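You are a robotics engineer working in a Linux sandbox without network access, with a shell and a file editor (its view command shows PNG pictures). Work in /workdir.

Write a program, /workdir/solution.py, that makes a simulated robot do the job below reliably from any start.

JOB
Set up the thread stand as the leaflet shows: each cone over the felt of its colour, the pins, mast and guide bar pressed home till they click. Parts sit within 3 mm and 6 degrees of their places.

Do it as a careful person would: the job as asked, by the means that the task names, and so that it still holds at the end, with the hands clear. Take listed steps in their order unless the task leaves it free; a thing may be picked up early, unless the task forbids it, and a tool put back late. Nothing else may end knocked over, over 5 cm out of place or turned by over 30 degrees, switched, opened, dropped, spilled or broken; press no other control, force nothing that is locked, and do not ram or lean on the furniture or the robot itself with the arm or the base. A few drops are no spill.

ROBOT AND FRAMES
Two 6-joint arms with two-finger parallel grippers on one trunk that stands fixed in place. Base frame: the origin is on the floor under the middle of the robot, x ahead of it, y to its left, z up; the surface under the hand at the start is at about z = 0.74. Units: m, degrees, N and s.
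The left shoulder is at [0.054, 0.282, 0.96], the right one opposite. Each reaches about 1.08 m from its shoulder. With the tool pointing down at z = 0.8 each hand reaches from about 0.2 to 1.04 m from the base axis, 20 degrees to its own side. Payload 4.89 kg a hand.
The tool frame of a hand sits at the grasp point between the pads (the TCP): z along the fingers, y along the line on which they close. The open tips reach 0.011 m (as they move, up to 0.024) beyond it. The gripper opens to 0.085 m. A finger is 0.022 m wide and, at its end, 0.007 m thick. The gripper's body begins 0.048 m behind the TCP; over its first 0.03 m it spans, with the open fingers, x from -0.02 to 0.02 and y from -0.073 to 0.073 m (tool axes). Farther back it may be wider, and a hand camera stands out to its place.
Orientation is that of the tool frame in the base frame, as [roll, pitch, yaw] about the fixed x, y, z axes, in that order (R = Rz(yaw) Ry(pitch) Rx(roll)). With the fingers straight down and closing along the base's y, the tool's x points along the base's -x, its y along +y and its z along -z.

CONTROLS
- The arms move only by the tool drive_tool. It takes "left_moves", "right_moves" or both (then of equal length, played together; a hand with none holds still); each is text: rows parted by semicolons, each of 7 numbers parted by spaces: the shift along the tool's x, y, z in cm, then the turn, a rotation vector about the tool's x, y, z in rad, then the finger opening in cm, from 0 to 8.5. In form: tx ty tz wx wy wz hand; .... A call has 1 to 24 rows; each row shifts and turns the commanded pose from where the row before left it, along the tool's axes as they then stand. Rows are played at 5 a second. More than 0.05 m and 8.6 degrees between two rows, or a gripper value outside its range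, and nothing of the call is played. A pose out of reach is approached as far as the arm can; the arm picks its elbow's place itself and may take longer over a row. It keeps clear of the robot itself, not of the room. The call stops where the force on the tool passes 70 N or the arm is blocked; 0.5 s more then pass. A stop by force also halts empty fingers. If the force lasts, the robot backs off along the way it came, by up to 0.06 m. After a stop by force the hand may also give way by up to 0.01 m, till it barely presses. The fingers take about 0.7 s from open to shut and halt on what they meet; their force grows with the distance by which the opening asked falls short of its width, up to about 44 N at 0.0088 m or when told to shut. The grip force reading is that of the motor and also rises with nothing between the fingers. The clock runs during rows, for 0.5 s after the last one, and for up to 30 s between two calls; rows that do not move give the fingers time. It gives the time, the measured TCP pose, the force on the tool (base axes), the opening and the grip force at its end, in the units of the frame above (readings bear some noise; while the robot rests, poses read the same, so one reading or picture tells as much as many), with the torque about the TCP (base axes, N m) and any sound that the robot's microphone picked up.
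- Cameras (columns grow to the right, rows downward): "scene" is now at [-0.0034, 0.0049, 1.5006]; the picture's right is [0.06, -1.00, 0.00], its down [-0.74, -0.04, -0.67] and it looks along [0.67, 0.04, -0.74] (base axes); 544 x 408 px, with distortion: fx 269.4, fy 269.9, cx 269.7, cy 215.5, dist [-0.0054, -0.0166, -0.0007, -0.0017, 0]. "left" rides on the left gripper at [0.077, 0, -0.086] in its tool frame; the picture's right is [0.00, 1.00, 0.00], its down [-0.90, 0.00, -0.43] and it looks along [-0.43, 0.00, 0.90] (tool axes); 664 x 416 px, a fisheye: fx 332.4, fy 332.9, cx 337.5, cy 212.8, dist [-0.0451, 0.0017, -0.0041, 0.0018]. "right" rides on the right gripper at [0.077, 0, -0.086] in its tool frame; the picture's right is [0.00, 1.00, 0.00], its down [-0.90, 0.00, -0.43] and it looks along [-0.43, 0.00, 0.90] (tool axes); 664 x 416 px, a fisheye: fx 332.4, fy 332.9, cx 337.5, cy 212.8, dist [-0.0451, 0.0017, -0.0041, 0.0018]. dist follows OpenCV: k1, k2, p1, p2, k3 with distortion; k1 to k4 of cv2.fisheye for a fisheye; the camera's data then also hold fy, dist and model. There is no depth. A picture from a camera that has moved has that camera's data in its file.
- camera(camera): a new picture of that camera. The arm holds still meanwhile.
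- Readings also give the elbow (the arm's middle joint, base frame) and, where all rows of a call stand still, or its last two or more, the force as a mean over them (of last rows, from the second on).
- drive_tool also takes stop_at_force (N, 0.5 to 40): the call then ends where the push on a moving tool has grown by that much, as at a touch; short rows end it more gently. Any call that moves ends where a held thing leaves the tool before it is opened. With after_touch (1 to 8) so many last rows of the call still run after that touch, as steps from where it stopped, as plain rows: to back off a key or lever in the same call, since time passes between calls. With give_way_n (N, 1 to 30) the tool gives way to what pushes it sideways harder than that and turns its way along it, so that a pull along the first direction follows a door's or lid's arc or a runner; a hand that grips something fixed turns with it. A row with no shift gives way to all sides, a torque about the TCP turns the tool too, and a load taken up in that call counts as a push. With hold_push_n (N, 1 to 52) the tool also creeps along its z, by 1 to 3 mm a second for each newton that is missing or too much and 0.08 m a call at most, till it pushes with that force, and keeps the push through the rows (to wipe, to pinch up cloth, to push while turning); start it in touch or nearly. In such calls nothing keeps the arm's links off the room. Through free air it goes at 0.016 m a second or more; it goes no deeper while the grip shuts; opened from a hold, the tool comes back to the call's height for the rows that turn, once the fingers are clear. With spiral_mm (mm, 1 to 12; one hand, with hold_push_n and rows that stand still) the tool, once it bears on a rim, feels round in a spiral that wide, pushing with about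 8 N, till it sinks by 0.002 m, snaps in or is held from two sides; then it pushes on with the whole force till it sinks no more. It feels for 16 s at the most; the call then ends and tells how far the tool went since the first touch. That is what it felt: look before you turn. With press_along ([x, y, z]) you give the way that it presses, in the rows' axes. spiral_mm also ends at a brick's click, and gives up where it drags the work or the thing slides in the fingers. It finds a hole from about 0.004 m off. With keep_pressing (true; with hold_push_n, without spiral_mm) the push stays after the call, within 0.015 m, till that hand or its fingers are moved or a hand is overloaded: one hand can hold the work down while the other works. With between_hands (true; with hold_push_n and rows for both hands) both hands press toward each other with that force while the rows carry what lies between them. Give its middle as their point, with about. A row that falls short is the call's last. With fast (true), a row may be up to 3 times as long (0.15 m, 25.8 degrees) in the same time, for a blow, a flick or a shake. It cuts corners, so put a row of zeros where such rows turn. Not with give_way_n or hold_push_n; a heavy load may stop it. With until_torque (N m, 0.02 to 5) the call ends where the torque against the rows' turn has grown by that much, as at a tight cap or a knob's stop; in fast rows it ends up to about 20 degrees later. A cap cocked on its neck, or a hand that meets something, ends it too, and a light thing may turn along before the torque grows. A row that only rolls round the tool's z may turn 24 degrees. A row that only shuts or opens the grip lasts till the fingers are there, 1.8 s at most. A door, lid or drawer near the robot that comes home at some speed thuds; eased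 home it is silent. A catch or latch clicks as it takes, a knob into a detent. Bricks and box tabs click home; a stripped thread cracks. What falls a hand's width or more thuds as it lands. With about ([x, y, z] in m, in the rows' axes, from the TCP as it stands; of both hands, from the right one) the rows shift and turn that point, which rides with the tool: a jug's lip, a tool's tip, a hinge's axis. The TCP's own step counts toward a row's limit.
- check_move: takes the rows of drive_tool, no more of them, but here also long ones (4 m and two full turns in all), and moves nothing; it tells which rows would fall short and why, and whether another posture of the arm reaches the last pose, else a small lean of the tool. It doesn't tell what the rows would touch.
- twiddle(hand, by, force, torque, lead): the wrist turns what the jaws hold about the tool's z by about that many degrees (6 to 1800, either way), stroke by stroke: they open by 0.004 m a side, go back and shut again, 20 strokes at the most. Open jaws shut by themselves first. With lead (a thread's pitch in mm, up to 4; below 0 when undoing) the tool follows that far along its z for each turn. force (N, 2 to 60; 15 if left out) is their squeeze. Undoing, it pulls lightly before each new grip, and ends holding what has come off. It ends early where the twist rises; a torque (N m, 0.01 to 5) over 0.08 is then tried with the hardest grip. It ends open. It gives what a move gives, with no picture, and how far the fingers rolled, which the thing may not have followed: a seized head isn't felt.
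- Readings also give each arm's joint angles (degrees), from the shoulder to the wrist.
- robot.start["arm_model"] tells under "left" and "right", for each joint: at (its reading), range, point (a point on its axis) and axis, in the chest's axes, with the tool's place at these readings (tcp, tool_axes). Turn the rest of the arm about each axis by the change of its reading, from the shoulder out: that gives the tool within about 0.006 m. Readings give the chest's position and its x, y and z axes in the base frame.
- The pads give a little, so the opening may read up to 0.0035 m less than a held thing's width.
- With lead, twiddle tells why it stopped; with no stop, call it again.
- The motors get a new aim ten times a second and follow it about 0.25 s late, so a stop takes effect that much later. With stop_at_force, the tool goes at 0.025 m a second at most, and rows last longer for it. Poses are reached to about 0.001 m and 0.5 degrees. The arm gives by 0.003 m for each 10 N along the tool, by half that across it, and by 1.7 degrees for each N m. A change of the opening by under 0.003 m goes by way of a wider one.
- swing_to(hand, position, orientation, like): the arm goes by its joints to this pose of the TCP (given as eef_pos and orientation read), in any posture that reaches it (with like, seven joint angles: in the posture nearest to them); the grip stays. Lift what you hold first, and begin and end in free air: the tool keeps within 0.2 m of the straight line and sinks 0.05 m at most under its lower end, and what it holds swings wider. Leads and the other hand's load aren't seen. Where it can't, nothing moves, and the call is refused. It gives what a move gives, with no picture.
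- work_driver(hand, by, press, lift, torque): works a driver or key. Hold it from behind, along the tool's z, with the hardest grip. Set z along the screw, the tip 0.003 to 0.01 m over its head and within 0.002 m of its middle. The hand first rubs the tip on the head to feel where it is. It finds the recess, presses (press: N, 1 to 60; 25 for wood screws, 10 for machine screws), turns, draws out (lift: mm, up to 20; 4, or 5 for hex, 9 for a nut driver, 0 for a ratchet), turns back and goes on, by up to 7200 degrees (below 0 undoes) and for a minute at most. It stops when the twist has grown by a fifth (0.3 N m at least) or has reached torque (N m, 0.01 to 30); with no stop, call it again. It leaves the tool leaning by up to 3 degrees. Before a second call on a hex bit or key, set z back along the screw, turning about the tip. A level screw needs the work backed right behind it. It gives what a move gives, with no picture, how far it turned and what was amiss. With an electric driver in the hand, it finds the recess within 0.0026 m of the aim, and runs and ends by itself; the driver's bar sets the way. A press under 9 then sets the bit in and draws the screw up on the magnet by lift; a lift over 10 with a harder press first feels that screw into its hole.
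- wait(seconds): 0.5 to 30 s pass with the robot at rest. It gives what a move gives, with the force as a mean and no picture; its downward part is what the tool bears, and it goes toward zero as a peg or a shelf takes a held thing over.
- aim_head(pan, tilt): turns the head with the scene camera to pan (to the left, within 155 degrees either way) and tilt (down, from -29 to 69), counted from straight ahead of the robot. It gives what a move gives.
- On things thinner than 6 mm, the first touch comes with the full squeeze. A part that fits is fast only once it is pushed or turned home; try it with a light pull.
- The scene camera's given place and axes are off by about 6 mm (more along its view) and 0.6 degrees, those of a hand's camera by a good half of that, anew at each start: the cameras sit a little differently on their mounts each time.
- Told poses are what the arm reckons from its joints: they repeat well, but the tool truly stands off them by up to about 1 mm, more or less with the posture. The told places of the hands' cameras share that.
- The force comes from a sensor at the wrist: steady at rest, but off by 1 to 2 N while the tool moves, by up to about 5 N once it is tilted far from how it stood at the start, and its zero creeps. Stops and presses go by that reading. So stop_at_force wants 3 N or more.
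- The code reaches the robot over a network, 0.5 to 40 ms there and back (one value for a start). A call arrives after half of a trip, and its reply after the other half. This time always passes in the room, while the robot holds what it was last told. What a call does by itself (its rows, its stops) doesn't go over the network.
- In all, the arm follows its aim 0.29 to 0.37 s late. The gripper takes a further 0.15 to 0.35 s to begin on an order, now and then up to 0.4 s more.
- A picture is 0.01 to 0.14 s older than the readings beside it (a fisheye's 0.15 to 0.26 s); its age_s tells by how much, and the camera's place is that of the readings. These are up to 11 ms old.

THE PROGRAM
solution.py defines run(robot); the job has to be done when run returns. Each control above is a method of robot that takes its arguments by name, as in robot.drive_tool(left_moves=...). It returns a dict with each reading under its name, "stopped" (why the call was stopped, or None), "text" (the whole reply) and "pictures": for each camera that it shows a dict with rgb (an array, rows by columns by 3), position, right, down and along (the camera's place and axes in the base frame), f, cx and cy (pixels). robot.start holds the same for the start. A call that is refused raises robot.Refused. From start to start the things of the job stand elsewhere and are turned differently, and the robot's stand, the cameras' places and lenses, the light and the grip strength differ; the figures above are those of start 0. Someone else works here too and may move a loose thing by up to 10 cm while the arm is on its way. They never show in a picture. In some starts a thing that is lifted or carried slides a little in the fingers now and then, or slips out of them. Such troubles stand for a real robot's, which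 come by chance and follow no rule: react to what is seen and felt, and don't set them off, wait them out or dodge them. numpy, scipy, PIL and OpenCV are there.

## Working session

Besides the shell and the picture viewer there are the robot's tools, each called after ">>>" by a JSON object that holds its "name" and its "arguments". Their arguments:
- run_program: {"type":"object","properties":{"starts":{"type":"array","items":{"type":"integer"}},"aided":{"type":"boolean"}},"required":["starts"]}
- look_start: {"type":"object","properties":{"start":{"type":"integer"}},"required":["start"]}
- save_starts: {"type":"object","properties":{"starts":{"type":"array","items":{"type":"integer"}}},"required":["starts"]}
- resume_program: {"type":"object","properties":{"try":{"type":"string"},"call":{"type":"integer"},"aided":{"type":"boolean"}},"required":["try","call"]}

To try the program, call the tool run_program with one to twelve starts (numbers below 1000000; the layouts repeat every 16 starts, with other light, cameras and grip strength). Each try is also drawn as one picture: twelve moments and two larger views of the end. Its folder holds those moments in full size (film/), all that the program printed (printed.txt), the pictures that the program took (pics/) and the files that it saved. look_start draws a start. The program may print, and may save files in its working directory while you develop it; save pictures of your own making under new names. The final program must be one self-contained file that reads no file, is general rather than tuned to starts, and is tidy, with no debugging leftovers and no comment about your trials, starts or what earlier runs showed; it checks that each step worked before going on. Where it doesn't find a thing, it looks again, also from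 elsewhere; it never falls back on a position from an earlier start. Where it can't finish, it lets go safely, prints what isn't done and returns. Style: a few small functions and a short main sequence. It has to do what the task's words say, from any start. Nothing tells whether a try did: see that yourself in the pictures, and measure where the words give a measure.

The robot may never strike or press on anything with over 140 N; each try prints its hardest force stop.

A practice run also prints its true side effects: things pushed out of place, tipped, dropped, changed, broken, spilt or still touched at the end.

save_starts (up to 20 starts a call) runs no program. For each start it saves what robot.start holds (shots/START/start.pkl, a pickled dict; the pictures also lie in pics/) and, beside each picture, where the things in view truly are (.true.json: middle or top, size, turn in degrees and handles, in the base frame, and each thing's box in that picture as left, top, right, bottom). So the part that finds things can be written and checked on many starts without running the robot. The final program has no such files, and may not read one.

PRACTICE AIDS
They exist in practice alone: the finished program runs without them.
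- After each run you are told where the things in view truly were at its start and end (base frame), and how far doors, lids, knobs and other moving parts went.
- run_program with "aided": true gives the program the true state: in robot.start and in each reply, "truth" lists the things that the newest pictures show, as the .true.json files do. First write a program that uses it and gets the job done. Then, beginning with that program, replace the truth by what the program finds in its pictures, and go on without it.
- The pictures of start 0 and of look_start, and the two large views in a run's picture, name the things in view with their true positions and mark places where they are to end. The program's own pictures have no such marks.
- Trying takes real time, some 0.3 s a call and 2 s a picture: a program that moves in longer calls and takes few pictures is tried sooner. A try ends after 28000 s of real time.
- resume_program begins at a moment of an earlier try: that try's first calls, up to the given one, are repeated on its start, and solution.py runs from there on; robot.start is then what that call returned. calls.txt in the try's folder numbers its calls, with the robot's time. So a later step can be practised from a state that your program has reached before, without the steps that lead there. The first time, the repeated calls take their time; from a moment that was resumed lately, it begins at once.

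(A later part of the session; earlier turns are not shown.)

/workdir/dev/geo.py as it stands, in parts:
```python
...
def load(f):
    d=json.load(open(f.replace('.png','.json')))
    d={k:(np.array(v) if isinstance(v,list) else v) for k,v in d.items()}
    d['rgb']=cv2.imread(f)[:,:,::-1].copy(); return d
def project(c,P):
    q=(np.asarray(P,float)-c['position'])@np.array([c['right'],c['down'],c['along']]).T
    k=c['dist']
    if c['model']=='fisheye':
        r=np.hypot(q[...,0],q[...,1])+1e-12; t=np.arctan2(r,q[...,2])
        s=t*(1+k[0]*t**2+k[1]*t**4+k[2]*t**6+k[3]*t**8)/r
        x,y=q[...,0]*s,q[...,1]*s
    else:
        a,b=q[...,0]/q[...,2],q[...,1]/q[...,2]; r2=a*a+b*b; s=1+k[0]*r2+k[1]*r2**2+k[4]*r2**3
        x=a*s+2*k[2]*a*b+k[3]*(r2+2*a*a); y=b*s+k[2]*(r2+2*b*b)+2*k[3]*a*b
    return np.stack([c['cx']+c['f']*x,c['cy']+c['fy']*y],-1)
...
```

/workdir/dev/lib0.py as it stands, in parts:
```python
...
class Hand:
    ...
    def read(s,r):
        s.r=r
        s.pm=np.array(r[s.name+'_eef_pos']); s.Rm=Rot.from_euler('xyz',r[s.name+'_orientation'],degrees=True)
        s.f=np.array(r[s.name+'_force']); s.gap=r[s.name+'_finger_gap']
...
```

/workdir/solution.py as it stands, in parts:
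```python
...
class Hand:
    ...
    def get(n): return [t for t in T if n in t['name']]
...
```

```bash
cd /workdir; mkdir -p src; cat > src/a_models.py <<'E'
"""Set up the thread stand in the leaflet's order: pins, holders, cones, caps, mast, guide bar.

Poses are 4 x 4 matrices in the base frame (metres). A thing's own frame lies in
the middle of its underside, z up.
"""
from dataclasses import dataclass

import cv2
import numpy as np
from scipy.optimize import least_squares
from scipy.spatial.transform import Rotation

TABLE = 0.74
UP = np.array([0.0, 0.0, 1.0])
inv = np.linalg.inv


class Trouble(Exception):
    """A step did not work out."""


# ---------------------------------------------------------------- geometry

def frame(position=(0, 0, 0), rotvec=(0, 0, 0)):
    pose = np.eye(4)
    pose[:3, :3] = cv2.Rodrigues(np.array(rotvec, float))[0]
    pose[:3, 3] = position
    return pose


def turn(axis, degrees):
    return frame(rotvec=np.eye(3)["xyz".index(axis)] * np.radians(degrees))


def shifted(pose, by):
    return frame(by) @ pose


def raised(pose, by):
    return shifted(pose, UP * by)


def apply(pose, points):
    return np.asarray(points, float) @ pose[:3, :3].T + pose[:3, 3]


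def rotvec_of(pose):
    return Rotation.from_matrix(pose[:3, :3]).as_rotvec()


def yaw_of(pose):
    return np.degrees(np.arctan2(pose[1, 0], pose[0, 0]))


def tilt_of(pose):
    return np.degrees(np.arccos(np.clip(pose[2, 2], -1, 1)))


def apart(one, other):
    return np.linalg.norm(one[:3, 3] - other[:3, 3])


def ramp(value, zero, one):
    return np.clip((value - zero) / (one - zero), 0, 1)


# ---------------------------------------------------------------- shapes
# A shape is a list of small convex pieces, each given by its corners (sizes in mm).

def drum(radius, bottom, top, top_radius=None, x=0, y=0):
    angles = np.linspace(0, 2 * np.pi, 32, endpoint=False)
    levels = np.linspace(bottom, top, 2 + int((top - bottom) // 25))
    radii = np.linspace(radius, top_radius or radius, len(levels))
    rims = [np.c_[x + r * np.cos(angles), y + r * np.sin(angles), np.full(32, z)] / 1000
            for r, z in zip(radii, levels)]
    return [np.vstack(pair) for pair in zip(rims, rims[1:])]


def brick(length, width, bottom, top, x=0, y=0, tile=25):
    def spans(low, high):
        cuts = np.linspace(low, high, 2 + int((high - low) // tile)) / 1000
        return list(zip(cuts, cuts[1:]))
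    return [np.array([(a, b, c) for a in xs for b in ys for c in zs])
            for xs in spans(x - length / 2, x + length / 2)
            for ys in spans(y - width / 2, y + width / 2) for zs in spans(bottom, top)]


FELTS = {"yellow": (-88, -15), "green": (0, -15), "red": (88, -15)}
SLOT = (0, 38)
BLOCK_HOLES = (-90, -35, 20)
BLOCK_SLOT = 85
LEAFLET_LEAN = 29

# How each thing looks from above: (colour, shape), later layers over earlier ones.
LOOKS = {
    "base": [(None, brick(270, 112, 0, 18))]
            + [(colour, drum(31, 18.5, 18.5, x=x, y=y)) for colour, (x, y) in FELTS.items()]
            + [("black", brick(14, 6.5, 18, 18, *SLOT))],
    "block": [("wood", brick(50, 240, 0, 24))],
    "leaflet": [("white", brick(300, 420, 0, 0, x=150, tile=30))],
    "pin": [(None, drum(3, 0, 12)), ("steel", drum(11, 12, 14)), (None, drum(4, 14, 105))],
    "holder": [("black", drum(24, 0, 3) + drum(13, 3, 31, 11) + drum(8, 31, 34))],
    "cap": [("blue", drum(16, 0, 3) + drum(8.8, 3, 14))],
    "mast": [(None, brick(14, 6, 0, 12)), ("black", brick(22, 14, 12, 16)),
             (None, brick(14, 6, 16, 146)), ("black", brick(19, 11, 146, 149)),
             (None, brick(14, 6, 149, 161))],
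    "bar": [("orange", brick(200, 14, 0, 16) + brick(30, 18, 0, 16)),
            ("white", sum((drum(5.5, 16, 16, x=x) for x in (-88, -30, 30, 88)), []))],
    **{colour + " cone": [(None, drum(23, 0, 3)),
                          (colour, drum(25, 4, 59, 21) + drum(21, 59, 62, 18)),
                          ("white", drum(10, 62, 68)), ("black", drum(5, 68, 68))]
       for colour in FELTS},
}
CORNERS = {kind: np.unique(np.vstack([p for _, shape in layers for p in shape]).round(5), axis=0)
           for kind, layers in LOOKS.items()}


def placed(pose, layers):
    return [(colour, [apply(pose, piece) for piece in shape]) for colour, shape in layers]


def fingertip(opening):
    """How far the tips reach beyond the TCP."""
    return np.sqrt(0.05715 ** 2 - (opening / 2 - 0.005) ** 2) - 0.033


def hand_boxes(opening):
    """Fingers, knuckles, body and camera as (middle, half size) in the tool frame."""
    tip, half = fingertip(opening), opening / 2
    boxes = [((0, 0, -0.063), (0.02, 0.064 + opening / 9, 0.015)),
             ((0, 0, -0.14), (0.04, 0.045, 0.065)), ((0.07, 0, -0.1), (0.03, 0.025, 0.022))]
    for side in (-1, 1):
        boxes += [((0, side * (half + 0.004), tip - 0.019), (0.011, 0.004, 0.019)),
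                  ((0, side * (half + 0.009), tip - 0.033), (0.009, 0.008, 0.014)),
                  ((0, side * (half + 0.018), tip - 0.054), (0.018, 0.018, 0.016))]
    return np.array(boxes)

E
cat > src/b_vision.py <<'E'

# ---------------------------------------------------------------- pictures

HUES = {"red": (0, 11), "orange": (24, 12), "wood": (29, 12), "yellow": (49, 13),
        "green": (125, 40), "blue": (226, 35)}


class View:
    """A picture, its camera's pose and the pixels that something known hides."""

    def __init__(self, picture, correction=np.eye(4)):
        self.lens = picture
        self.told = frame(picture["position"])
        axes = np.array([picture[name] for name in ("right", "down", "along")]).T
        self.told[:3, :3] = Rotation.from_matrix(axes).as_matrix()
        self.pose = self.told @ correction
        rgb = cv2.GaussianBlur(picture["rgb"].astype(np.float32), (0, 0), 0.6)
        plain = (rgb.max(2) > 50) & (rgb.min(2) > 0.55 * rgb.max(2))
        self.rgb = rgb / np.median(rgb[plain], axis=0)
        self.hidden = np.zeros(rgb.shape[:2], np.uint8)
        self.maps = {}

    def project(self, points):
        q = (np.asarray(points, float) - self.pose[:3, 3]) @ self.pose[:3, :3]
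        lens, k = self.lens, self.lens["dist"]
        if lens["model"] == "fisheye":
            radius = np.hypot(q[..., 0], q[..., 1]) + 1e-12
            angle = np.minimum(np.arctan2(radius, q[..., 2]), 1.6)
            scale = angle * np.polyval([*k[3::-1], 1], angle ** 2) / radius
            x, y = q[..., 0] * scale, q[..., 1] * scale
        else:
            a, b = q[..., 0] / q[..., 2], q[..., 1] / q[..., 2]
            r2 = np.minimum(a * a + b * b, 2.0)
            scale = np.polyval([k[4], k[1], k[0], 1], r2)
            x = a * scale + 2 * k[2] * a * b + k[3] * (r2 + 2 * a * a)
            y = b * scale + 2 * k[3] * a * b + k[2] * (r2 + 2 * b * b)
        return np.stack([lens["cx"] + lens["f"] * x, lens["cy"] + lens["fy"] * y], -1)

    def ground(self, pixel, height):
        """The point at that height which a pixel shows."""
        lens = self.lens
        matrix = np.array([[lens["f"], 0, lens["cx"]], [0, lens["fy"], lens["cy"]], [0, 0, 1]])
        model = cv2.fisheye if lens["model"] == "fisheye" else cv2
        flat = model.undistortPoints(np.array([[pixel]], float), matrix, np.array(lens["dist"]))
        ray = self.pose[:3, :3] @ [*flat.ravel(), 1]
        return self.pose[:3, 3] + ray * (height - self.pose[2, 3]) / min(ray[2], -1e-3)

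    def likeness(self, colour):
        """For each pixel, from 0 to 1, how much it is of that colour."""
        if colour not in self.maps:
            hue, saturation, value = cv2.split(cv2.cvtColor(self.rgb, cv2.COLOR_RGB2HSV))
            chroma = saturation * value
            if colour == "black":
                like = ramp(np.log(value + chroma + 0.02), 0.3, -1.5)
            elif colour == "white":
                like = ramp(value - chroma, 0.5, 1.5)
            elif colour == "steel":
                like = ramp(saturation, 0.55, 0.15)
            else:
                middle, width = HUES[colour]
                off = np.abs((hue - middle + 180) % 360 - 180)
                like = (ramp(off, width * 1.3, width * 0.7) * ramp(saturation, 0.15, 0.45)
                        * ramp(chroma, 0.04, 0.12))
            self.maps[colour] = like.astype(np.float32)
        return self.maps[colour]

    def paint(self, layers):
        """A picture of the layers' numbers (from 1), and each piece's outline."""
        labels = np.zeros_like(self.hidden)
        outlines = []
        for number, (colour, shape) in enumerate(layers, 1):
            for piece, pixels in zip(shape, np.split(self.project(np.vstack(shape)),
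                                                     np.cumsum([len(p) for p in shape[:-1]]))):
                order = cv2.convexHull(pixels.astype(np.float32), returnPoints=False).ravel()
                cv2.fillConvexPoly(labels, np.int32(pixels[order] * 16), number, shift=4)
                if colour and len(order) > 2:
                    outlines.append((number, piece[order], pixels[order]))
        return labels, outlines

    def hide(self, layers):
        self.hidden |= cv2.dilate(np.uint8(self.paint(layers)[0] > 0), np.ones((5, 5), np.uint8))

    def sample(self, image, pixels, outside=0, how=cv2.INTER_LINEAR):
        pixels = np.float32(pixels).reshape(len(pixels), -1, 2)
        return cv2.remap(image, pixels[..., 0], pixels[..., 1], how, borderValue=outside)


def contour(view, layers):
    """Points on the visible borders of the layers: number, place, pixel, outward normal."""
    labels, outlines = view.paint(layers)
    rows = []
    for number, points, pixels in outlines:
        points, pixels = np.vstack([points, points[:1]]), np.vstack([pixels, pixels[:1]])
        sides = np.diff(pixels, axis=0)
        run = np.r_[0, np.cumsum(np.linalg.norm(sides, axis=1) + 1e-9)]
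        at = np.arange(0.7, run[-1], 2.0)
        side = sides[np.searchsorted(run, at) - 1]
        normals = side[:, ::-1] * [1, -1] / np.linalg.norm(side, axis=1)[:, None]
        rows.append(np.c_[np.full(len(at), number),
                          np.array([np.interp(at, run, c) for c in points.T]).T, normals])
    rows = np.vstack(rows)
    numbers, points, normals = rows[:, 0].astype(int), rows[:, 1:4], rows[:, 4:]
    pixels = view.project(points)
    probes = pixels[:, None] + normals[:, None] * np.array([-1.5, 2.0])[:, None]
    inner, outer = view.sample(labels, probes, 0, cv2.INTER_NEAREST).T
    clear = ~view.sample(view.hidden, probes, 1, cv2.INTER_NEAREST).any(1)
    keep = (inner <= numbers) & (outer < numbers) & clear
    return numbers[keep], points[keep], pixels[keep], normals[keep]


def find_edges(view, layers, reach):
    """For each border point the nearest colour edge: point, its pixel, normal, weight."""
    numbers, points, pixels, normals = contour(view, layers)
    if not len(points):
        return points, pixels, normals, np.zeros(0)
    steps = np.arange(-reach - 2, reach + 2.1, 0.5)
    probes = pixels[:, None] + normals[:, None] * steps[:, None]
    like = np.zeros(probes.shape[:2])
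    for number in np.unique(numbers):
        rows = numbers == number
        like[rows] = view.sample(view.likeness(layers[number - 1][0]), probes[rows])
    rgb = view.sample(view.rgb, probes)
    change = np.linalg.norm(rgb[:, 6:-2] - rgb[:, 2:-6], axis=2)
    drop = np.maximum(like[:, :-8] - like[:, 8:], 0)
    steps = steps[4:-4]
    peaks = (change[:, 1:-1] >= change[:, :-2]) & (change[:, 1:-1] > change[:, 2:])
    merit = peaks * (drop * np.sqrt(change) * np.exp(-0.5 * (steps / reach) ** 2))[:, 1:-1]
    best, rows = merit.argmax(1) + 1, np.arange(len(points))
    before, top, after = (change[rows, best + i] for i in (-1, 0, 1))
    offset = steps[best] + np.clip(0.25 * (after - before) / (2 * top - before - after + 1e-9), -1, 1)
    return points, pixels + normals * offset[:, None], normals, ramp(merit.max(1), 0.015, 0.08)


def refine(view, layers, pose, freedom, reaches=(8, 5, 3, 3), pivot=None):
    """Fit a pose to the picture's edges. Gives it with the share of its border that is found.

    freedom: how far the pose may be off along (mm) and about (degrees) the pivot's axes.
    """
    pivot = frame(pose[:3, 3]) if pivot is None else pivot
    scale = np.array(freedom) * np.repeat([0.001, np.pi / 180], 3)
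    found = np.zeros(6)

    def move(amounts):
        return pivot @ frame(*(amounts * scale).reshape(2, 3)) @ inv(pivot)

    for reach in reaches:
        points, edges, normals, weights = find_edges(
            view, placed(move(found) @ pose, layers), reach)
        if weights.sum() < 8:
            return pose, 0.0
        points = apply(inv(move(found)), points)

        def misses(amounts):
            return ((view.project(apply(move(amounts), points)) - edges) * normals).sum(1)

        for _ in range(4):
            miss = misses(found)
            slopes = np.array([(misses(found + step) - miss) * 1e3 for step in np.eye(6) * 1e-3])
            trust = slopes * weights / (1 + (miss / (reach / 5)) ** 2) / 2
            found -= np.linalg.solve(trust @ slopes.T + np.eye(6), trust @ miss + found)
    return move(found) @ pose, np.mean(weights * (np.abs(misses(found)) < 1.3))


def match(view, layers, pose, anchor, leeway):
    """Slide the layers' picture about by some pixels; gives the best contrast and its pose."""
    labels = view.paint(placed(pose, layers))[0]
    x, y, width, height = cv2.boundingRect(labels)
    if not width:
        return 0.0, pose
    rim = int(np.clip(0.2 * min(width, height), 2, 6))
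    labels = np.pad(labels[y:y + height, x:x + width], rim)
    size = (width + 2 * (rim + leeway), height + 2 * (rim + leeway))
    window = np.float32([[1, 0, rim + leeway - x], [0, 1, rim + leeway - y]])
    clear = cv2.warpAffine(np.float32(view.hidden == 0), window, size)
    scores = []
    for colour in dict.fromkeys(colour for colour, _ in layers if colour):
        inside = np.isin(labels, [n for n, layer in enumerate(layers, 1) if layer[0] == colour])
        if inside.sum() < 6:
            continue
        round_it = cv2.dilate(np.uint8(inside), np.ones((2 * rim + 1,) * 2, np.uint8)) > inside
        like = cv2.warpAffine(view.likeness(colour), window, size) * clear
        seen, rest = ([cv2.matchTemplate(image, np.float32(mask), cv2.TM_CCORR) / mask.sum()
                       for image in (like, clear)] for mask in (inside, round_it))
        contrast = seen[0] / np.maximum(seen[1], 0.7) - rest[0] / np.maximum(rest[1], 0.3)
        scores.append((np.sqrt(inside.sum()), contrast))
    if not scores:
        return 0.0, pose
    score = sum(w * s for w, s in scores) / sum(w for w, _ in scores)
    _, best, _, at = cv2.minMaxLoc(score)
    point = apply(pose, anchor)
    moved = view.ground(view.project(point) + at - leeway, point[2])
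    return best, shifted(pose, moved - point)


def search(view, layers, rests, allowed, colour=None):
    """Where the picture may show a thing in one of its resting poses: (score, pose), best first."""
    colour = colour or next(colour for colour, _ in layers if colour)
    corners = np.vstack([p for name, shape in layers if name == colour for p in shape])
    anchor = (corners.min(0) + corners.max(0)) / 2
    mask = np.uint8((view.likeness(colour) > 0.6) & (view.hidden == 0))
    count, _, boxes, middles = cv2.connectedComponentsWithStats(mask)
    finds = []
    for box, middle in zip(boxes[1:], middles[1:]):
        spot = view.ground(middle, apply(rests[0], anchor)[2])
        if box[4] < 8 or not allowed(spot, 0.05):
            continue
        reach = np.linalg.norm(spot - view.pose[:3, 3]) / view.lens["f"]
        if box[4] * reach ** 2 < 0.1 * np.prod(np.sort(np.ptp(corners, axis=0))[1:]):
            continue
        tries = []
        for rest in rests:
            point = apply(rest, anchor)
            pose = shifted(rest, view.ground(middle, point[2]) - point)
            tries.append(match(view, layers, pose, anchor, int(max(box[2:4]) / 2) + 3))
        score, pose = max(tries, key=lambda find: find[0])
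        score, pose = match(view, layers, pose, anchor, 3)
        if allowed(pose[:3, 3], 0):
            finds.append((score, pose))
    return sorted(finds, key=lambda find: -find[0])

E
cat > dev/load.py <<'E'
import sys,glob,pickle,json,time
sys.path.insert(0,'/workdir/dev')
exec(''.join(open(f).read() for f in sorted(glob.glob('/workdir/src/[a-y]_*.py'))))
from geo import load
np.set_printoptions(precision=4,suppress=True,linewidth=160)
NAMES={'thread stand base':'base','black cone holder':'holder','blue spool cap':'cap','spool pin':'pin','flat mast':'mast','orange guide bar':'bar','wooden pin block':'block',**{c+' thread cone':c+' cone' for c in FELTS}}
def tpose(o): return frame([*o['centre'][:2],o['foot_top_z'][0]])@turn('z',o['yaw'])
def overlay(view,layers,im=None,k=3,edges=True):
    if im is None: im=cv2.resize(view.lens['rgb'][:,:,::-1],None,fx=k,fy=k,interpolation=cv2.INTER_CUBIC)
    n,P,px,nr=contour(view,layers)
    for p in px: cv2.circle(im,tuple(np.int32((p+.5)*k*16-8)),14,(255,0,255),-1,cv2.LINE_AA,4)
    return im
E
cat > dev/t.py <<'E'
exec(open('dev/load.py').read())
def allowed(p,m): return 0.38-m<p[0]<1.1+m and abs(p[1])<0.58+m
for s in range(16):
    st=pickle.load(open(f'shots/{s}/start.pkl','rb')); v=View(st['pictures']['scene'])
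    T=json.load(open(f'shots/{s}/pics/000_scene.true.json'))['things']
    t0=time.time(); out=[]
    for kind in ['base','block','bar','holder','cap','red cone','green cone','yellow cone']:
        yaws={'base':range(0,360,6),'block':range(0,180,6),'bar':range(0,180,4)}.get(kind,[0])
        f=search(v,LOOKS[kind],[frame([0,0,TABLE])@turn('z',y) for y in yaws],allowed,'green' if kind=='base' else None)
        tr=[tpose(o) for o in T if NAMES[o['name']]==kind]
        good=[(sc,min(apart(p,t) for t in tr)) for sc,p in f if tr and min(apart(p,t) for t in tr)<0.03]
        bad=[(round(sc,2),p[:2,3].round(2).tolist()) for sc,p in f if not(tr and min(apart(p,t) for t in tr)<0.03)][:1]
        out.append(f"{kind[:5]} "+','.join(f'{a:.2f}/{b*1e3:.0f}' for a,b in good)+(' MISS' if len(good)<len(tr) else '')+(f' x{bad[0][0]}@{bad[0][1]}' if bad and bad[0][0]>0.3 else ''))
    print(s,f'{time.time()-t0:.1f}s',' | '.join(out))
E
python3 dev/t.py
```

```text
0 2.8s base 0.74/20 | block 0.89/28 | bar 0.65/29 x0.36@[0.75, 0.3] | holde 0.56/17,0.55/19,0.49/29 x0.32@[1.01, -0.12] | cap 0.78/24,0.77/24,0.68/27 x0.38@[1.02, -0.11] | red c 0.59/23 x0.44@[0.7, -0.02] | green 0.51/19 x0.39@[0.7, 0.07] | yello  MISS x0.6@[0.89, -0.29]
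1 3.6s base 0.77/9 | block 0.70/9 | bar 0.61/7 | holde 0.57/9,0.54/10,0.28/13 x0.44@[0.98, -0.5] | cap 0.81/9,0.77/9,0.77/13 | red c 0.60/8 x0.44@[0.73, 0.11] | green 0.54/12 x0.48@[0.65, 0.07] | yello 0.56/12 x0.49@[0.57, 0.04]
2 2.5s base 0.73/4 | block 0.76/4 | bar 0.56/7 | holde 0.52/4,0.51/5,0.48/7 x0.38@[1.08, -0.03] | cap 0.69/7,0.65/5 MISS | red c 0.59/11 x0.44@[0.68, 0.02] | green 0.49/10 x0.45@[0.6, 0.02] | yello 0.54/11 x0.5@[0.51, 0.02]
3 3.3s base 0.68/8 | block 0.85/6 x0.34@[1.06, 0.3] | bar 0.65/7 x0.38@[0.76, 0.29] | holde 0.55/5,0.55/4,0.47/5 x0.38@[1.01, 0.08] | cap 0.75/9,0.64/9,0.64/12 | red c 0.58/9 x0.41@[0.72, -0.07] | green 0.47/5 x0.37@[0.71, 0.02] | yello 0.60/6 x0.44@[0.71, 0.11]
4 2.5s base 0.73/16 | block  x0.86@[0.76, 0.24] | bar 0.54/15 x0.35@[0.78, 0.24] | holde 0.56/14,0.54/15,0.49/15 x0.32@[1.08, -0.1] | cap 0.78/14,0.75/20,0.73/14 x0.34@[1.09, -0.09] | red c 0.58/13 x0.47@[0.58, -0.04] | green 0.50/5 x0.42@[0.66, -0.07] | yello 0.56/10 x0.41@[0.74, -0.1]
5 3.0s base 0.78/5 | block 0.84/9 x0.63@[0.64, 0.21] | bar 0.65/9,0.63/10 | holde 0.59/4,0.57/6,0.55/7 x0.38@[1.04, -0.46] | cap 0.78/8,0.73/6,0.69/7 x0.44@[0.98, 0.01] | red c 0.58/6 x0.46@[0.49, 0.11] | green 0.51/13 x0.44@[0.48, 0.02] | yello 0.58/7 x0.43@[0.47, -0.07]
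6 3.0s base 0.74/7 | block 0.78/12 | bar 0.66/7 x0.31@[1.06, 0.1] | holde 0.63/8,0.61/6,0.47/8 x0.32@[1.0, 0.09] | cap 0.82/7,0.82/5,0.80/10 x0.51@[1.0, 0.09] | red c 0.56/5 x0.46@[0.68, 0.05] | green 0.55/14 x0.41@[0.67, 0.13] | yello 0.63/16 x0.46@[0.67, 0.22]
7 3.2s base 0.80/10 | block 0.70/16 x0.32@[0.81, 0.05] | bar 0.61/15 x0.38@[0.81, 0.12] | holde 0.48/21,0.47/16 MISS x0.33@[1.07, -0.17] | cap 0.84/15,0.83/12,0.80/15 x0.43@[1.07, -0.17] | red c 0.62/13 x0.48@[0.51, 0.09] | green 0.56/20 x0.49@[0.59, 0.04] | yello 0.64/12 x0.48@[0.66, 0.0]
8 2.7s base 0.70/22 | block  x0.79@[0.82, 0.3] | bar 0.60/25 x0.36@[0.79, 0.29] | holde 0.56/24,0.56/23,0.40/29 x0.4@[0.81, 0.4] | cap 0.83/21,0.80/22,0.72/23 x0.32@[1.04, -0.07] | red c 0.57/20 x0.43@[0.74, -0.03] | green 0.49/25 x0.37@[0.74, 0.05] | yello 0.58/24 x0.42@[0.73, 0.14]
9 3.0s base 0.74/8 | block 0.82/12 x0.39@[0.95, 0.07] | bar 0.59/12 x0.37@[0.84, 0.1] | holde 0.59/12,0.55/16,0.45/17 x0.34@[1.03, -0.01] | cap 0.83/5,0.77/3,0.74/9 x0.41@[1.03, -0.01] | red c 0.60/6 x0.52@[0.59, -0.11] | green 0.53/7 x0.45@[0.67, -0.11] | yello 0.50/10 x0.4@[0.76, -0.12]
10 2.7s base 0.74/10 | block 0.79/14 | bar 0.67/15 x0.31@[1.07, 0.02] | holde 0.64/6,0.61/9,0.47/13,0.47/12 x0.31@[1.01, 0.02] | cap 0.83/9,0.78/13,0.78/11 x0.4@[1.02, 0.02] | red c 0.57/17 x0.46@[0.66, -0.03] | green 0.53/15 x0.41@[0.66, 0.05] | yello 0.59/17 x0.47@[0.65, 0.14]
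11 3.2s base 0.75/9 | block 0.76/13 x0.34@[0.94, -0.07] | bar 0.62/10 | holde 0.65/7,0.65/15,0.59/12 x0.31@[1.09, -0.19] | cap 0.85/6,0.78/10 MISS x0.45@[1.09, -0.19] | red c 0.61/5 x0.44@[0.71, -0.13] | green 0.57/6 x0.4@[0.71, -0.04] | yello 0.60/10 x0.47@[0.72, 0.05]
12 3.9s base 0.76/14 x0.35@[0.78, -0.35] | block 0.80/14 | bar 0.60/15 | holde 0.54/14,0.51/20 MISS x0.35@[1.09, 0.56] | cap 0.82/15,0.80/18,0.79/17 | red c 0.61/24 x0.46@[0.66, 0.11] | green 0.51/21 x0.43@[0.75, 0.11] | yello 0.60/17 x0.4@[0.83, 0.11]
13 2.6s base 0.71/11 | block 0.87/8 | bar 0.63/12 x0.32@[0.62, 0.23] | holde 0.55/10,0.52/11,0.44/12 x0.37@[0.95, 0.49] | cap 0.77/12,0.73/13,0.73/13 | red c 0.58/7 x0.46@[0.61, -0.05] | green 0.51/6 x0.41@[0.62, 0.04] | yello 0.60/7 x0.45@[0.63, 0.13]
14 2.3s base 0.73/18 | block 0.86/18 x0.32@[0.88, 0.01] | bar 0.61/21 x0.31@[0.77, 0.25] | holde 0.66/9,0.61/12,0.60/16 x0.32@[1.08, -0.13] | cap 0.81/20,0.75/28,0.72/30 | red c 0.55/28 x0.42@[0.76, -0.1] | green  MISS x0.52@[0.92, -0.15] | yello 0.59/21 x0.42@[0.75, 0.08]
15 3.3s base 0.82/10 | block 0.84/13 x0.4@[1.09, 0.52] | bar 0.67/10 x0.33@[1.03, 0.07] | holde 0.62/12,0.59/13,0.59/9 x0.34@[0.97, 0.07] | cap 0.86/9,0.85/9,0.82/10 x0.45@[0.98, 0.07] | red c 0.61/12 x0.48@[0.57, 0.11] | green 0.58/11 x0.46@[0.49, 0.14] | yello 0.60/12 x0.42@[0.41, 0.18]
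```

```bash
cd /workdir; cat > src/c_arm.py <<'E'

# ---------------------------------------------------------------- arms

FINGERS_DOWN = turn("y", 180)


def row(start, end, opening):
    step = inv(start) @ end
    return " ".join(f"{v:.5f}" for v in [*step[:3, 3] * 100, *rotvec_of(step), opening * 100])


def between(start, end, step):
    """Evenly spaced poses after start, up to end."""
    twist = rotvec_of(inv(start) @ end)
    count = int(max(apart(start, end) / step, np.linalg.norm(twist) / 0.14)) + 1
    return [shifted(start @ frame(rotvec=twist * part), (end - start)[:3, 3] * part)
            for part in np.arange(1, count + 1) / count]


def box_distance(points, boxes):
    """The least distance of points from (middle, half size) boxes; below 0 inside."""
    over = np.abs(points[:, None] - boxes[:, 0]) - boxes[:, 1]
    distance = np.linalg.norm(np.maximum(over, 0), axis=2) + np.minimum(over.max(2), 0)
    return distance.min(initial=1.0)


class Arm:
    """One arm with its gripper, its camera and the part that it holds."""

    def __init__(self, robot, name):
        self.robot, self.name = robot, name
        self.side = 1 if name == "left" else -1
        self.axis = np.array([0.06, 0.42 * self.side, 0.96])
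        self.rest = frame((0.36, 0.42 * self.side, 1.05)) @ FINGERS_DOWN
        self.correction = np.eye(4)
        self.opening = 0.085
        self.part = self.grip = None
        self.heard = ""
        self.note(robot.start)

    def note(self, reply):
        angles = Rotation.from_euler("xyz", reply[self.name + "_orientation"], degrees=True)
        self.pose = frame(reply[self.name + "_eef_pos"], angles.as_rotvec())
        self.gap = reply[self.name + "_finger_gap"]
        self.force = np.array(reply[self.name + "_force"])
        self.heard += str(reply.get("heard", ""))

    def bearing(self, point):
        """The direction (degrees) in which the arm points with its wrist at that point."""
        x, y = point[:2] - self.axis[:2]
        aside = np.arcsin(min(0.134 / np.hypot(x, y), 1))
        return np.degrees(np.arctan2(y, x) + self.side * aside)

    def posture(self, tool):
        """For a pose of the tool: the reach to spare, the wrist's roll, points in the links."""
        wrist = apply(tool, (0, 0, -0.242))
        out, across = turn("z", self.bearing(wrist))[:3, :2].T
        link = np.cross(tool[:3, 2], across)
        square = np.linalg.norm(link)
        link /= square
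        root = wrist - 0.1 * link
        span = np.hypot((root - self.axis) @ out, root[2] - self.axis[2])
        roll = np.degrees(np.arctan2(link @ tool[:3, 1], -link @ tool[:3, 0]))
        spare = min(0.811 - span, span - 0.2, square - 0.4, (166 - abs(roll)) / 500,
                    self.side * tool[1, 3] + 0.3)
        knuckle = root + self.side * 0.127 * across
        return spare, roll, np.array([apply(tool, (0, 0, -0.18)), wrist, root, knuckle])

    def clearance(self, tool, opening, cloud):
        """How far the hand, the wrist and a held part stay from the points and the table."""
        boxes = hand_boxes(opening)
        links = self.posture(tool)[2]
        lowest = apply(tool, boxes[:, 0])[:, 2] - boxes[:, 1] @ np.abs(tool[2, :3])
        near = cloud[(cloud[:, 2] > lowest.min() - 0.03)
                     & (np.linalg.norm(cloud - tool[:3, 3], axis=1) < 0.4)]
        gaps = [box_distance(apply(inv(tool), near), boxes), lowest[:3].min() - TABLE,
                np.linalg.norm(near[:, None] - links, axis=2).min(initial=1.0) - 0.065,
                links[:, 2].min() - 0.065 - TABLE]
        if self.part:
            corners = CORNERS[self.part.kind]
            box = np.array([[(corners.max(0) + corners.min(0)) / 2, np.ptp(corners, axis=0) / 2]])
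            gaps.append(box_distance(apply(inv(tool @ self.grip), cloud), box))
        return min(gaps)

    def drive(self, poses, step=0.04, still=0, **options):
        """Go through the poses in straight lines; gives why the move stopped, or None."""
        path = [self.pose]
        for pose in poses:
            path += between(path[-1], pose, step)
        path += path[-1:] * still
        rows = [row(a, b, self.opening) for a, b in zip(path, path[1:])]
        for first in range(0, len(rows), 24):
            moves = {self.name + "_moves": ";".join(rows[first:first + 24])}
            reply = self.robot.drive_tool(**moves, **options)
            self.note(reply)
            log_drive(self, reply, options)  #D
            if reply["stopped"]:
                return reply["stopped"]
        return None

    def move(self, poses, step=0.04):
        """A move through free air, which nothing should stop."""
        stopped = self.drive(poses, step)
        if stopped:
            raise Trouble(stopped)

    def settle(self, pose, within):
        """Go to a pose nearby and correct what the arm falls short by, sideways."""
        for _ in range(4):
            self.move([pose], 0.015)
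            off = (self.pose - pose)[:3, 3]
            if np.hypot(*off[:2]) < within and abs(off[2]) < 0.0015:
                return

    def set_fingers(self, opening):
        self.opening = opening
        self.drive([], still=1)

    def angles(self, tool):
        """The tool's lean (a level rotation vector) and its heading within the wrist's range."""
        axis = np.cross(-UP, tool[:3, 2])
        lean = axis * np.arccos(np.clip(-tool[2, 2], -1, 1)) / (np.linalg.norm(axis) + 1e-12)
        heading = yaw_of(frame(rotvec=-lean) @ tool @ FINGERS_DOWN)
        ahead = self.bearing(apply(tool, (0, 0, -0.242))) - self.posture(tool)[1]
        return np.array([*lean, ahead + (heading - ahead + 180) % 360 - 180])

    def route(self, goal, height, inward):
        """Poses up to a height, over (drawn in toward the shoulder) and down to the goal."""
        def above(pose):
            out = turn("z", self.bearing(pose[:3, 3]))[:3, 0]
            return shifted(pose, UP * max(height - pose[2, 3], 0) - out * inward)
        start, end = above(self.pose), above(goal)
        first, last = self.angles(start), self.angles(end)
        swing = np.linalg.norm((last - first) * [1, 1, 1, np.pi / 180])
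        count = int(max(apart(start, end) / 0.04, swing / 0.13)) + 1
        over = []
        for part in np.arange(1, count + 1) / count:
            *lean, heading = first + (last - first) * part
            place = (start + (end - start) * part)[:3, 3]
            over.append(frame(place, lean) @ turn("z", heading) @ FINGERS_DOWN)
        return between(self.pose, start, 0.03) + over + between(end, goal, 0.03)

    def travel(self, goal, cloud):
        """Go to a pose by the shortest route that keeps well clear of everything."""
        def cost(route, limit):
            total = sum(apart(a, b) for a, b in zip([self.pose] + route, route))
            for pose in route:
                total += 200 * max(-self.posture(pose)[0], 0)
            for pose in route:
                if total > limit:
                    break
                gap = self.clearance(pose, max(self.opening, self.gap), cloud)
                total += 2000 * max(0.025 - gap, 0) ** 2
            return total

        best, least = None, np.inf
        for inward in (0, 0.04, 0.1):
            for height in np.arange(max(self.pose[2, 3], goal[2, 3], 0.86), 1.13, 0.025):
                route = self.route(goal, height, inward)
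                total = cost(route, least)
                if total < least:
                    best, least = route, total
        log("travel", self.name, goal[:3, 3].round(3), f"cost {least:.2f} top {max(p[2, 3] for p in best):.3f}")  #D
        self.move(best, 0.045)
        if apart(self.pose, goal) > 0.01:
            raise Trouble(f"the {self.name} hand did not get to its place")

    def look(self):
        """A picture from the hand, with the gripper marked as hidden."""
        self.robot.wait(seconds=0.5) if False else None  #D
        reply = self.robot.camera(camera=self.name)
        self.note(reply)
        view = View(reply["pictures"][self.name], self.correction)
        boxes = hand_boxes(self.gap)
        fingers = [piece + middle for middle, half in boxes[[0, 3, 4, 5, 6, 7, 8]]
                   for piece in brick(*half[:2] * 2000, -half[2] * 1000, half[2] * 1000)]
        view.hide(placed(self.pose, [(None, fingers)]))
        log_view(self, reply, view)  #D
        return view

E
cat > src/d_world.py <<'E'

# ---------------------------------------------------------------- the table and what is on it

FLAT = (4, 4, 0.3, 0.05, 0.05, 4)
ROUND = (4, 4, 0.3, 0.05, 0.05, 0.05)
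YAW_STEPS = {"base": range(0, 360, 6), "block": range(0, 180, 6), "bar": range(0, 180, 4)}
LOOSE = ["bar"] + [colour + " cone" for colour in FELTS] + ["cap"] * 3 + ["holder"] * 3


@dataclass(eq=False)
class Thing:
    """A thing; its place is given on its carrier (base or block), if it has one."""
    kind: str
    place: np.ndarray = None
    carrier: "Thing" = None

    @property
    def pose(self):
        return self.carrier.pose @ self.place if self.carrier else self.place

    @property
    def known(self):
        return self.place is not None and (not self.carrier or self.carrier.known)

    def layers(self):
        return placed(self.pose, LOOKS[self.kind])


def standing(kind):
    return [frame((0, 0, TABLE)) @ turn("z", yaw) for yaw in YAW_STEPS.get(kind, [0])]


class World:
    """The robot and what it knows of the things."""

    def __init__(self, robot):
        self.robot = robot
        self.arms = [Arm(robot, "left"), Arm(robot, "right")]
        self.head_correction = np.eye(4)
        self.leaflet, self.base, self.block = Thing("leaflet"), Thing("base"), Thing("block")
        self.parts = [Thing(kind) for kind in LOOSE]
        self.parts += [Thing("pin", frame((0, y / 1000, 0.012)), self.block) for y in BLOCK_HOLES]
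        self.parts += [Thing("mast", frame((0, BLOCK_SLOT / 1000, 0.012)), self.block)]

    def things(self, but=()):
        return [thing for thing in [self.leaflet, self.base, self.block] + self.parts
                if thing.known and thing not in but and thing.carrier not in but]

    def cloud(self, but=()):
        return np.vstack([apply(thing.pose, CORNERS[thing.kind]) for thing in self.things(but)])

    def carried(self, carrier):
        """The layers of the base or block with all that is on it, in its own frame."""
        layers = list(LOOKS[carrier.kind])
        for part in self.parts:
            if part.carrier is carrier:
                layers += placed(part.place, LOOKS[part.kind])
        return layers

    def go(self, arm, goal):
        """Move one hand, with the other one out of its way."""
        for other in self.arms:
            if other is not arm:
                self.park(other)
        arm.travel(goal, self.cloud())

    def park(self, arm):
        if apart(arm.pose, arm.rest) > 0.02:
            arm.travel(arm.rest, self.cloud())

    def overview(self):
        reply = self.robot.camera(camera="scene")
        view = View(reply["pictures"]["scene"], self.head_correction)
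        log_view(None, reply, view)  #D
        return view

    def spot(self, view, thing, near=None):
        """The best match for a thing in a picture, as (score, pose); other things are left out."""
        def allowed(point, margin):
            reach = min(np.linalg.norm(point[:2] - arm.axis[:2]) for arm in self.arms)
            if point[0] < 0.36 - margin or abs(point[1]) > 0.6 + margin or reach > 1.05 + margin:
                return False
            if near is not None and np.linalg.norm(point[:2] - near[:2, 3]) > 0.13 + margin:
                return False
            foot = view.project([*point[:2], TABLE])
            return margin > 0 or cv2.pointPolygonTest(sheet, tuple(foot), False) < 0

        corners = view.project(apply(self.leaflet.pose, CORNERS["leaflet"]))
        sheet = cv2.convexHull(np.float32(corners))
        hidden = view.hidden.copy()
        for other in self.things(but=[thing, self.leaflet]):
            view.hide([layer for layer in other.layers() if layer[0]])
        layers = self.carried(thing) if thing is self.base else LOOKS[thing.kind]
        finds = search(view, layers, standing(thing.kind), allowed,
                       "green" if thing is self.base else None)
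        view.hidden = hidden
        return finds[0] if finds else (0.0, None)


def find_leaflet(view):
    slope = turn("y", LEAFLET_LEAN - 90)
    finds = [match(view, LOOKS["leaflet"], frame((x, y, TABLE)) @ turn("z", yaw) @ slope, (0, 0, 0), 22)
             for x in (0.93, 1.05) for y in (-0.15, 0, 0.15) for yaw in range(-16, 17, 4)]
    pose = max(finds, key=lambda find: find[0])[1]
    return refine(view, LOOKS["leaflet"], pose, (20, 20, 0.1, 0.05, 0.05, 5))[0]


def orient_block(view, pose):
    """Of the block's two ends, take the one with the mast's black collars as its +y."""
    mast = placed(frame((0, BLOCK_SLOT / 1000, 0.012)), LOOKS["mast"])
    ends = [pose, pose @ turn("z", 180)]
    scores = [match(view, mast, end, (0, 0, 0), 2)[0] for end in ends]
    log("block ends", np.round(scores, 2))  #D
    return ends[int(np.argmax(scores))]


def survey(world, view):
    """Place all the things that a picture of the whole table shows."""
    loose = [world.base, world.block] + [part for part in world.parts if not part.carrier]
    for thing in loose:
        thing.place = None
    world.leaflet.place = find_leaflet(view)
    for thing in loose:
        score, pose = world.spot(view, thing)
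        if score > 0.36:
            thing.place = orient_block(view, pose) if thing is world.block else pose
        log_thing("survey", thing, score)  #D


def over(world, arm, point, heading, lowest):
    """The lowest clear pose with the fingers down over a point, drawn in till it is in reach."""
    cloud = world.cloud()
    bearing = arm.bearing(point)
    for inward in np.arange(0, 0.4, 0.02):
        for height in np.arange(lowest, 1.1, 0.02):
            tool = (frame((*point[:2], height)) @ turn("z", bearing) @ frame((-inward, 0, 0))
                    @ turn("z", heading) @ FINGERS_DOWN)
            if arm.posture(tool)[0] > 0 and arm.clearance(tool, arm.opening, cloud) > 0.03:
                return tool
    raise Trouble("there is no clear place to look from")


def measure_base(world, view, anywhere=False):
    """Fit the base's felts in a hand's picture; if it has moved, look for it."""
    layers = world.carried(world.base)
    marks = layers[:len(LOOKS["base"])] + [(None, shape) for _, shape in layers[len(LOOKS["base"]):]]
    freedom = (4, 4, 0.7, 0.05, 0.05, 3)
    pose, share = refine(view, marks, world.base.pose, freedom, (4, 3, 3))
    if share < 0.55 and anywhere:
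        score, pose = world.spot(view, world.base)
        if score > 0.3:
            pose, share = refine(view, marks, pose, (8, 8, 2, 0.05, 0.05, 4), (14, 8, 4, 3, 3))
    if share >= 0.55:
        world.base.place = shifted(pose, UP * (TABLE - pose[2, 3]))
    log_thing("base", world.base, share, pose)  #D
    return pose if share >= 0.55 else None


def calibrate(world, arm):
    """Find how the hand's camera sits on its mount, from the base seen at several wrist turns."""
    sights = []
    for heading, lowest in ((0, 0.97), (-80, 0.87), (0, 0.87), (80, 0.87)):
        world.go(arm, over(world, arm, world.base.pose[:3, 3], heading, lowest))
        view = arm.look()
        if measure_base(world, view, anywhere=True) is None:
            raise Trouble("the base is not where it was")
        pose = refine(view, LOOKS["base"], world.base.pose, (4, 4, 4, 1, 1, 2), (4, 3, 3))[0]
        points, *edges = find_edges(view, placed(pose, LOOKS["base"]), 3)
        sights.append((view, apply(inv(pose), points), *edges))

    def unpack(amounts):
        mount = frame(amounts[:3] * 0.003, amounts[3:6] * 0.006)
        x, y, yaw = amounts[6:] * 0.05
        return mount, world.base.pose @ frame((x, y, 0), (0, 0, yaw))

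    def misses(amounts):
        mount, base = unpack(amounts)
        rows = [amounts]
        for view, points, edges, normals, weights in sights:
            view.pose = view.told @ mount
            rows.append(((view.project(apply(base, points)) - edges) * normals).sum(1) * weights)
        return np.concatenate(rows)

    fit = least_squares(misses, np.zeros(9), loss="soft_l1", f_scale=0.5)
    log("calibration", arm.name, (fit.x[:3] * 3).round(2), np.degrees(fit.x[3:6] * 0.006).round(2), np.percentile(np.abs(fit.fun), [50, 80, 95]).round(2))  #D
    if np.percentile(np.abs(fit.fun), 80) > 1.0:
        raise Trouble("the base moved between the pictures")
    arm.correction, world.base.place = unpack(fit.x)
    log_thing("calibrated", world.base, 1)  #D


def correct_head(world, view):
    """Set the head camera's pose right by the base, whose place the hands have measured."""
    layers = LOOKS["base"]
    score, pose = match(view, layers, world.base.pose, (0, 0, 0), 12)
    seen = refine(view, layers, pose, (5, 5, 0.1, 0.05, 0.05, 1), (3, 2, 2))[0]
    rays = [p[:3, 3] - view.pose[:3, 3] for p in (seen, world.base.pose)]
    twist = np.cross(*[ray / np.linalg.norm(ray) for ray in rays])
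    log("head", round(score, 2), np.degrees(twist).round(2))  #D
    if score > 0.4 and np.linalg.norm(twist) < 0.04:
        world.head_correction = world.head_correction @ frame(rotvec=twist @ view.pose[:3, :3])
        view.pose = view.told @ world.head_correction


def prepare(world):
    """Clear the view, find the things and calibrate the three cameras."""
    world.robot.aim_head(pan=0, tilt=46)
    for arm in world.arms:
        if apart(arm.pose, arm.rest) > 0.02:
            arm.move([raised(arm.pose, max(1.05 - arm.pose[2, 3], 0)), arm.rest])
    survey(world, world.overview())
    if not world.base.known:
        raise Trouble("the base is not to be seen")
    for arm in reversed(world.arms):
        calibrate(world, arm)
    world.park(world.arms[0])
    view = world.overview()
    correct_head(world, view)
    survey(world, view)

E
cat > src/e_work.py <<'E'

# ---------------------------------------------------------------- picking and fitting

@dataclass
class Way:
    """How a kind of part is handled (metres)."""
    seat: float      # height of its underside over the table when it is home
    stroke: float    # from first meeting its socket or pin to home
    tips: float      # height of the fingertips on it
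    width: float     # its width between the pads
    opening: float   # the fingers' opening round it
    turns: int       # in how many turns about its axis it looks the same
    clicks: bool


WAYS = {"pin": Way(0.0065, 0.012, 0.066, 0.008, 0.034, 24, True),
        "holder": Way(0.021, 0.0905, 0.021, 0.023, 0.05, 24, False),
        "cone": Way(0.024, 0.0875, 0.043, 0.042, 0.072, 24, False),
        "cap": Way(0.092, 0.0195, 0.0045, 0.017, 0.042, 24, False),
        "mast": Way(0.0065, 0.012, 0.105, 0.008, 0.034, 2, True),
        "bar": Way(0.156, 0.0115, 0.003, 0.018, 0.04, 2, True)}


def way_of(kind):
    return WAYS[kind.split()[-1]]


def grasp(kind, lean):
    """The tool's pose in the part's frame, leaning about the line on which the fingers close."""
    way, slant = way_of(kind), np.radians(lean)
    aside = np.clip(0.012 * np.sin(slant), -0.006, 0.006)
    height = way.tips + 0.005 * np.cos(slant) + (0.011 - abs(aside)) * abs(np.sin(slant))
    return (frame((0, 0, height)) @ turn("y", -lean) @ FINGERS_DOWN
            @ frame((-aside, 0, 0.005 - fingertip(way.width))))


def strain(arm, tool, rise, opening, cloud):
    """How awkward it is for a hand to be at a pose and to rise from it; 100 and more: not at all."""
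    poses = [tool, raised(tool, rise)]
    spare = min(arm.posture(pose)[0] for pose in poses)
    if spare < 0:
        return 1000.0
    gap = min(arm.clearance(pose, opening, cloud) for pose in poses)
    return (abs(arm.posture(tool)[1]) / 120 + 2 * ramp(spare, 0.015, 0)
            + 8 * ramp(gap, 0.025, 0) ** 2 + 100 * (gap < 0.003))


def best_placing(world, arm, kind, seat, grip, cloud):
    """The easiest turn of the part on its seat: (strain, the seat turned so)."""
    way, options = way_of(kind), []
    for spin in np.arange(way.turns) * 360 / way.turns:
        goal = seat @ turn("z", spin)
        tool = world.base.pose @ goal @ inv(grip)
        along_row = abs(tool[:3, 1] @ world.base.pose[:3, 1])
        options.append((strain(arm, tool, way.stroke + 0.02, way.opening, cloud) + along_row, goal))
    return min(options, key=lambda option: option[0])


def stack_cloud(world, part, seat):
    """All obstacles but the part itself and what it is put onto."""
    under = [other for other in world.parts if other.carrier is world.base
             and np.linalg.norm((other.place - seat)[:2, 3]) < 0.01]
    return world.cloud(but=[part] + under)


def plan(world, part, seat):
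    """Choose the hand and its pose on the part: (arm, tool in the part's frame, sideways tip)."""
    way, options = way_of(part.kind), []
    around, at_seat = world.cloud(but=[part]), stack_cloud(world, part, seat)
    spins = {"mast": (0, 180, 90, 270)}.get(part.kind, np.arange(way.turns) * 360 / way.turns)
    for slant in (0, 8, 16, 24, 30, 36):
        if options and min(option[0] for option in options) < slant / 5:
            break
        for arm in world.arms:
            placings = {}
            for spin in spins:
                for lean, tip in [(slant, 0)] if part.kind != "bar" else [(0, slant), (0, -slant)]:
                    hold = turn("z", spin) @ grasp(part.kind, lean)
                    cost = strain(arm, tipped(part.pose @ hold, tip), 0.06, way.opening, around)
                    if cost >= 100:
                        continue
                    key = spin % (360 / way.turns)
                    if key not in placings:
                        placings[key] = best_placing(world, arm, part.kind, seat, inv(hold), at_seat)[0]
                    cost += placings[key] + slant / 5 + (key != 0)
                    options.append((cost, arm, hold, tip))
    if not options or min(option[0] for option in options) >= 100:
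        raise Trouble(f"no hand can take the {part.kind} to its place")
    cost, *choice = min(options, key=lambda option: option[0])
    log(f"plan {part.kind}: {choice[0].name} cost {cost:.1f} lean {180 - tilt_of(choice[1]):.0f} tip {choice[2]} roll {choice[0].posture(part.pose @ choice[1])[1]:.0f}")  #D
    return choice


def tipped(tool, degrees):
    """The tool tipped sideways about its fingertips, the lower finger no deeper than before."""
    tips = frame((0, 0, 0.022))
    return raised(tool @ tips @ turn("x", degrees) @ inv(tips), 0.02 * abs(np.sin(np.radians(degrees))))


def measure_part(world, view, part):
    """Update the place of a part (or of the block that it stands in); False if it isn't there."""
    thing = part.carrier or part
    before = thing.pose
    score, pose = world.spot(view, thing, near=before)
    if score < 0.3:
        log_thing("unseen", thing, score)  #D
        return False
    if thing.kind in YAW_STEPS and pose[:3, 0] @ before[:3, 0] < 0:
        pose = pose @ turn("z", 180)
    layers = world.carried(thing)
    freedom = FLAT if thing.kind in YAW_STEPS else ROUND
    pose, share = refine(view, layers, pose, freedom)
    if share > 0.35:
        thing.place = pose
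    log_thing(f"measured ({score:.2f})", thing, share, pose)  #D
    return share > 0.35


def pick(world, part, seat):
    """Look at a part from close by, take it and lift it clear; gives the arm."""
    way = way_of(part.kind)
    rise = CORNERS[part.kind][:, 2].max() - way.tips + 0.025
    for _ in range(4):
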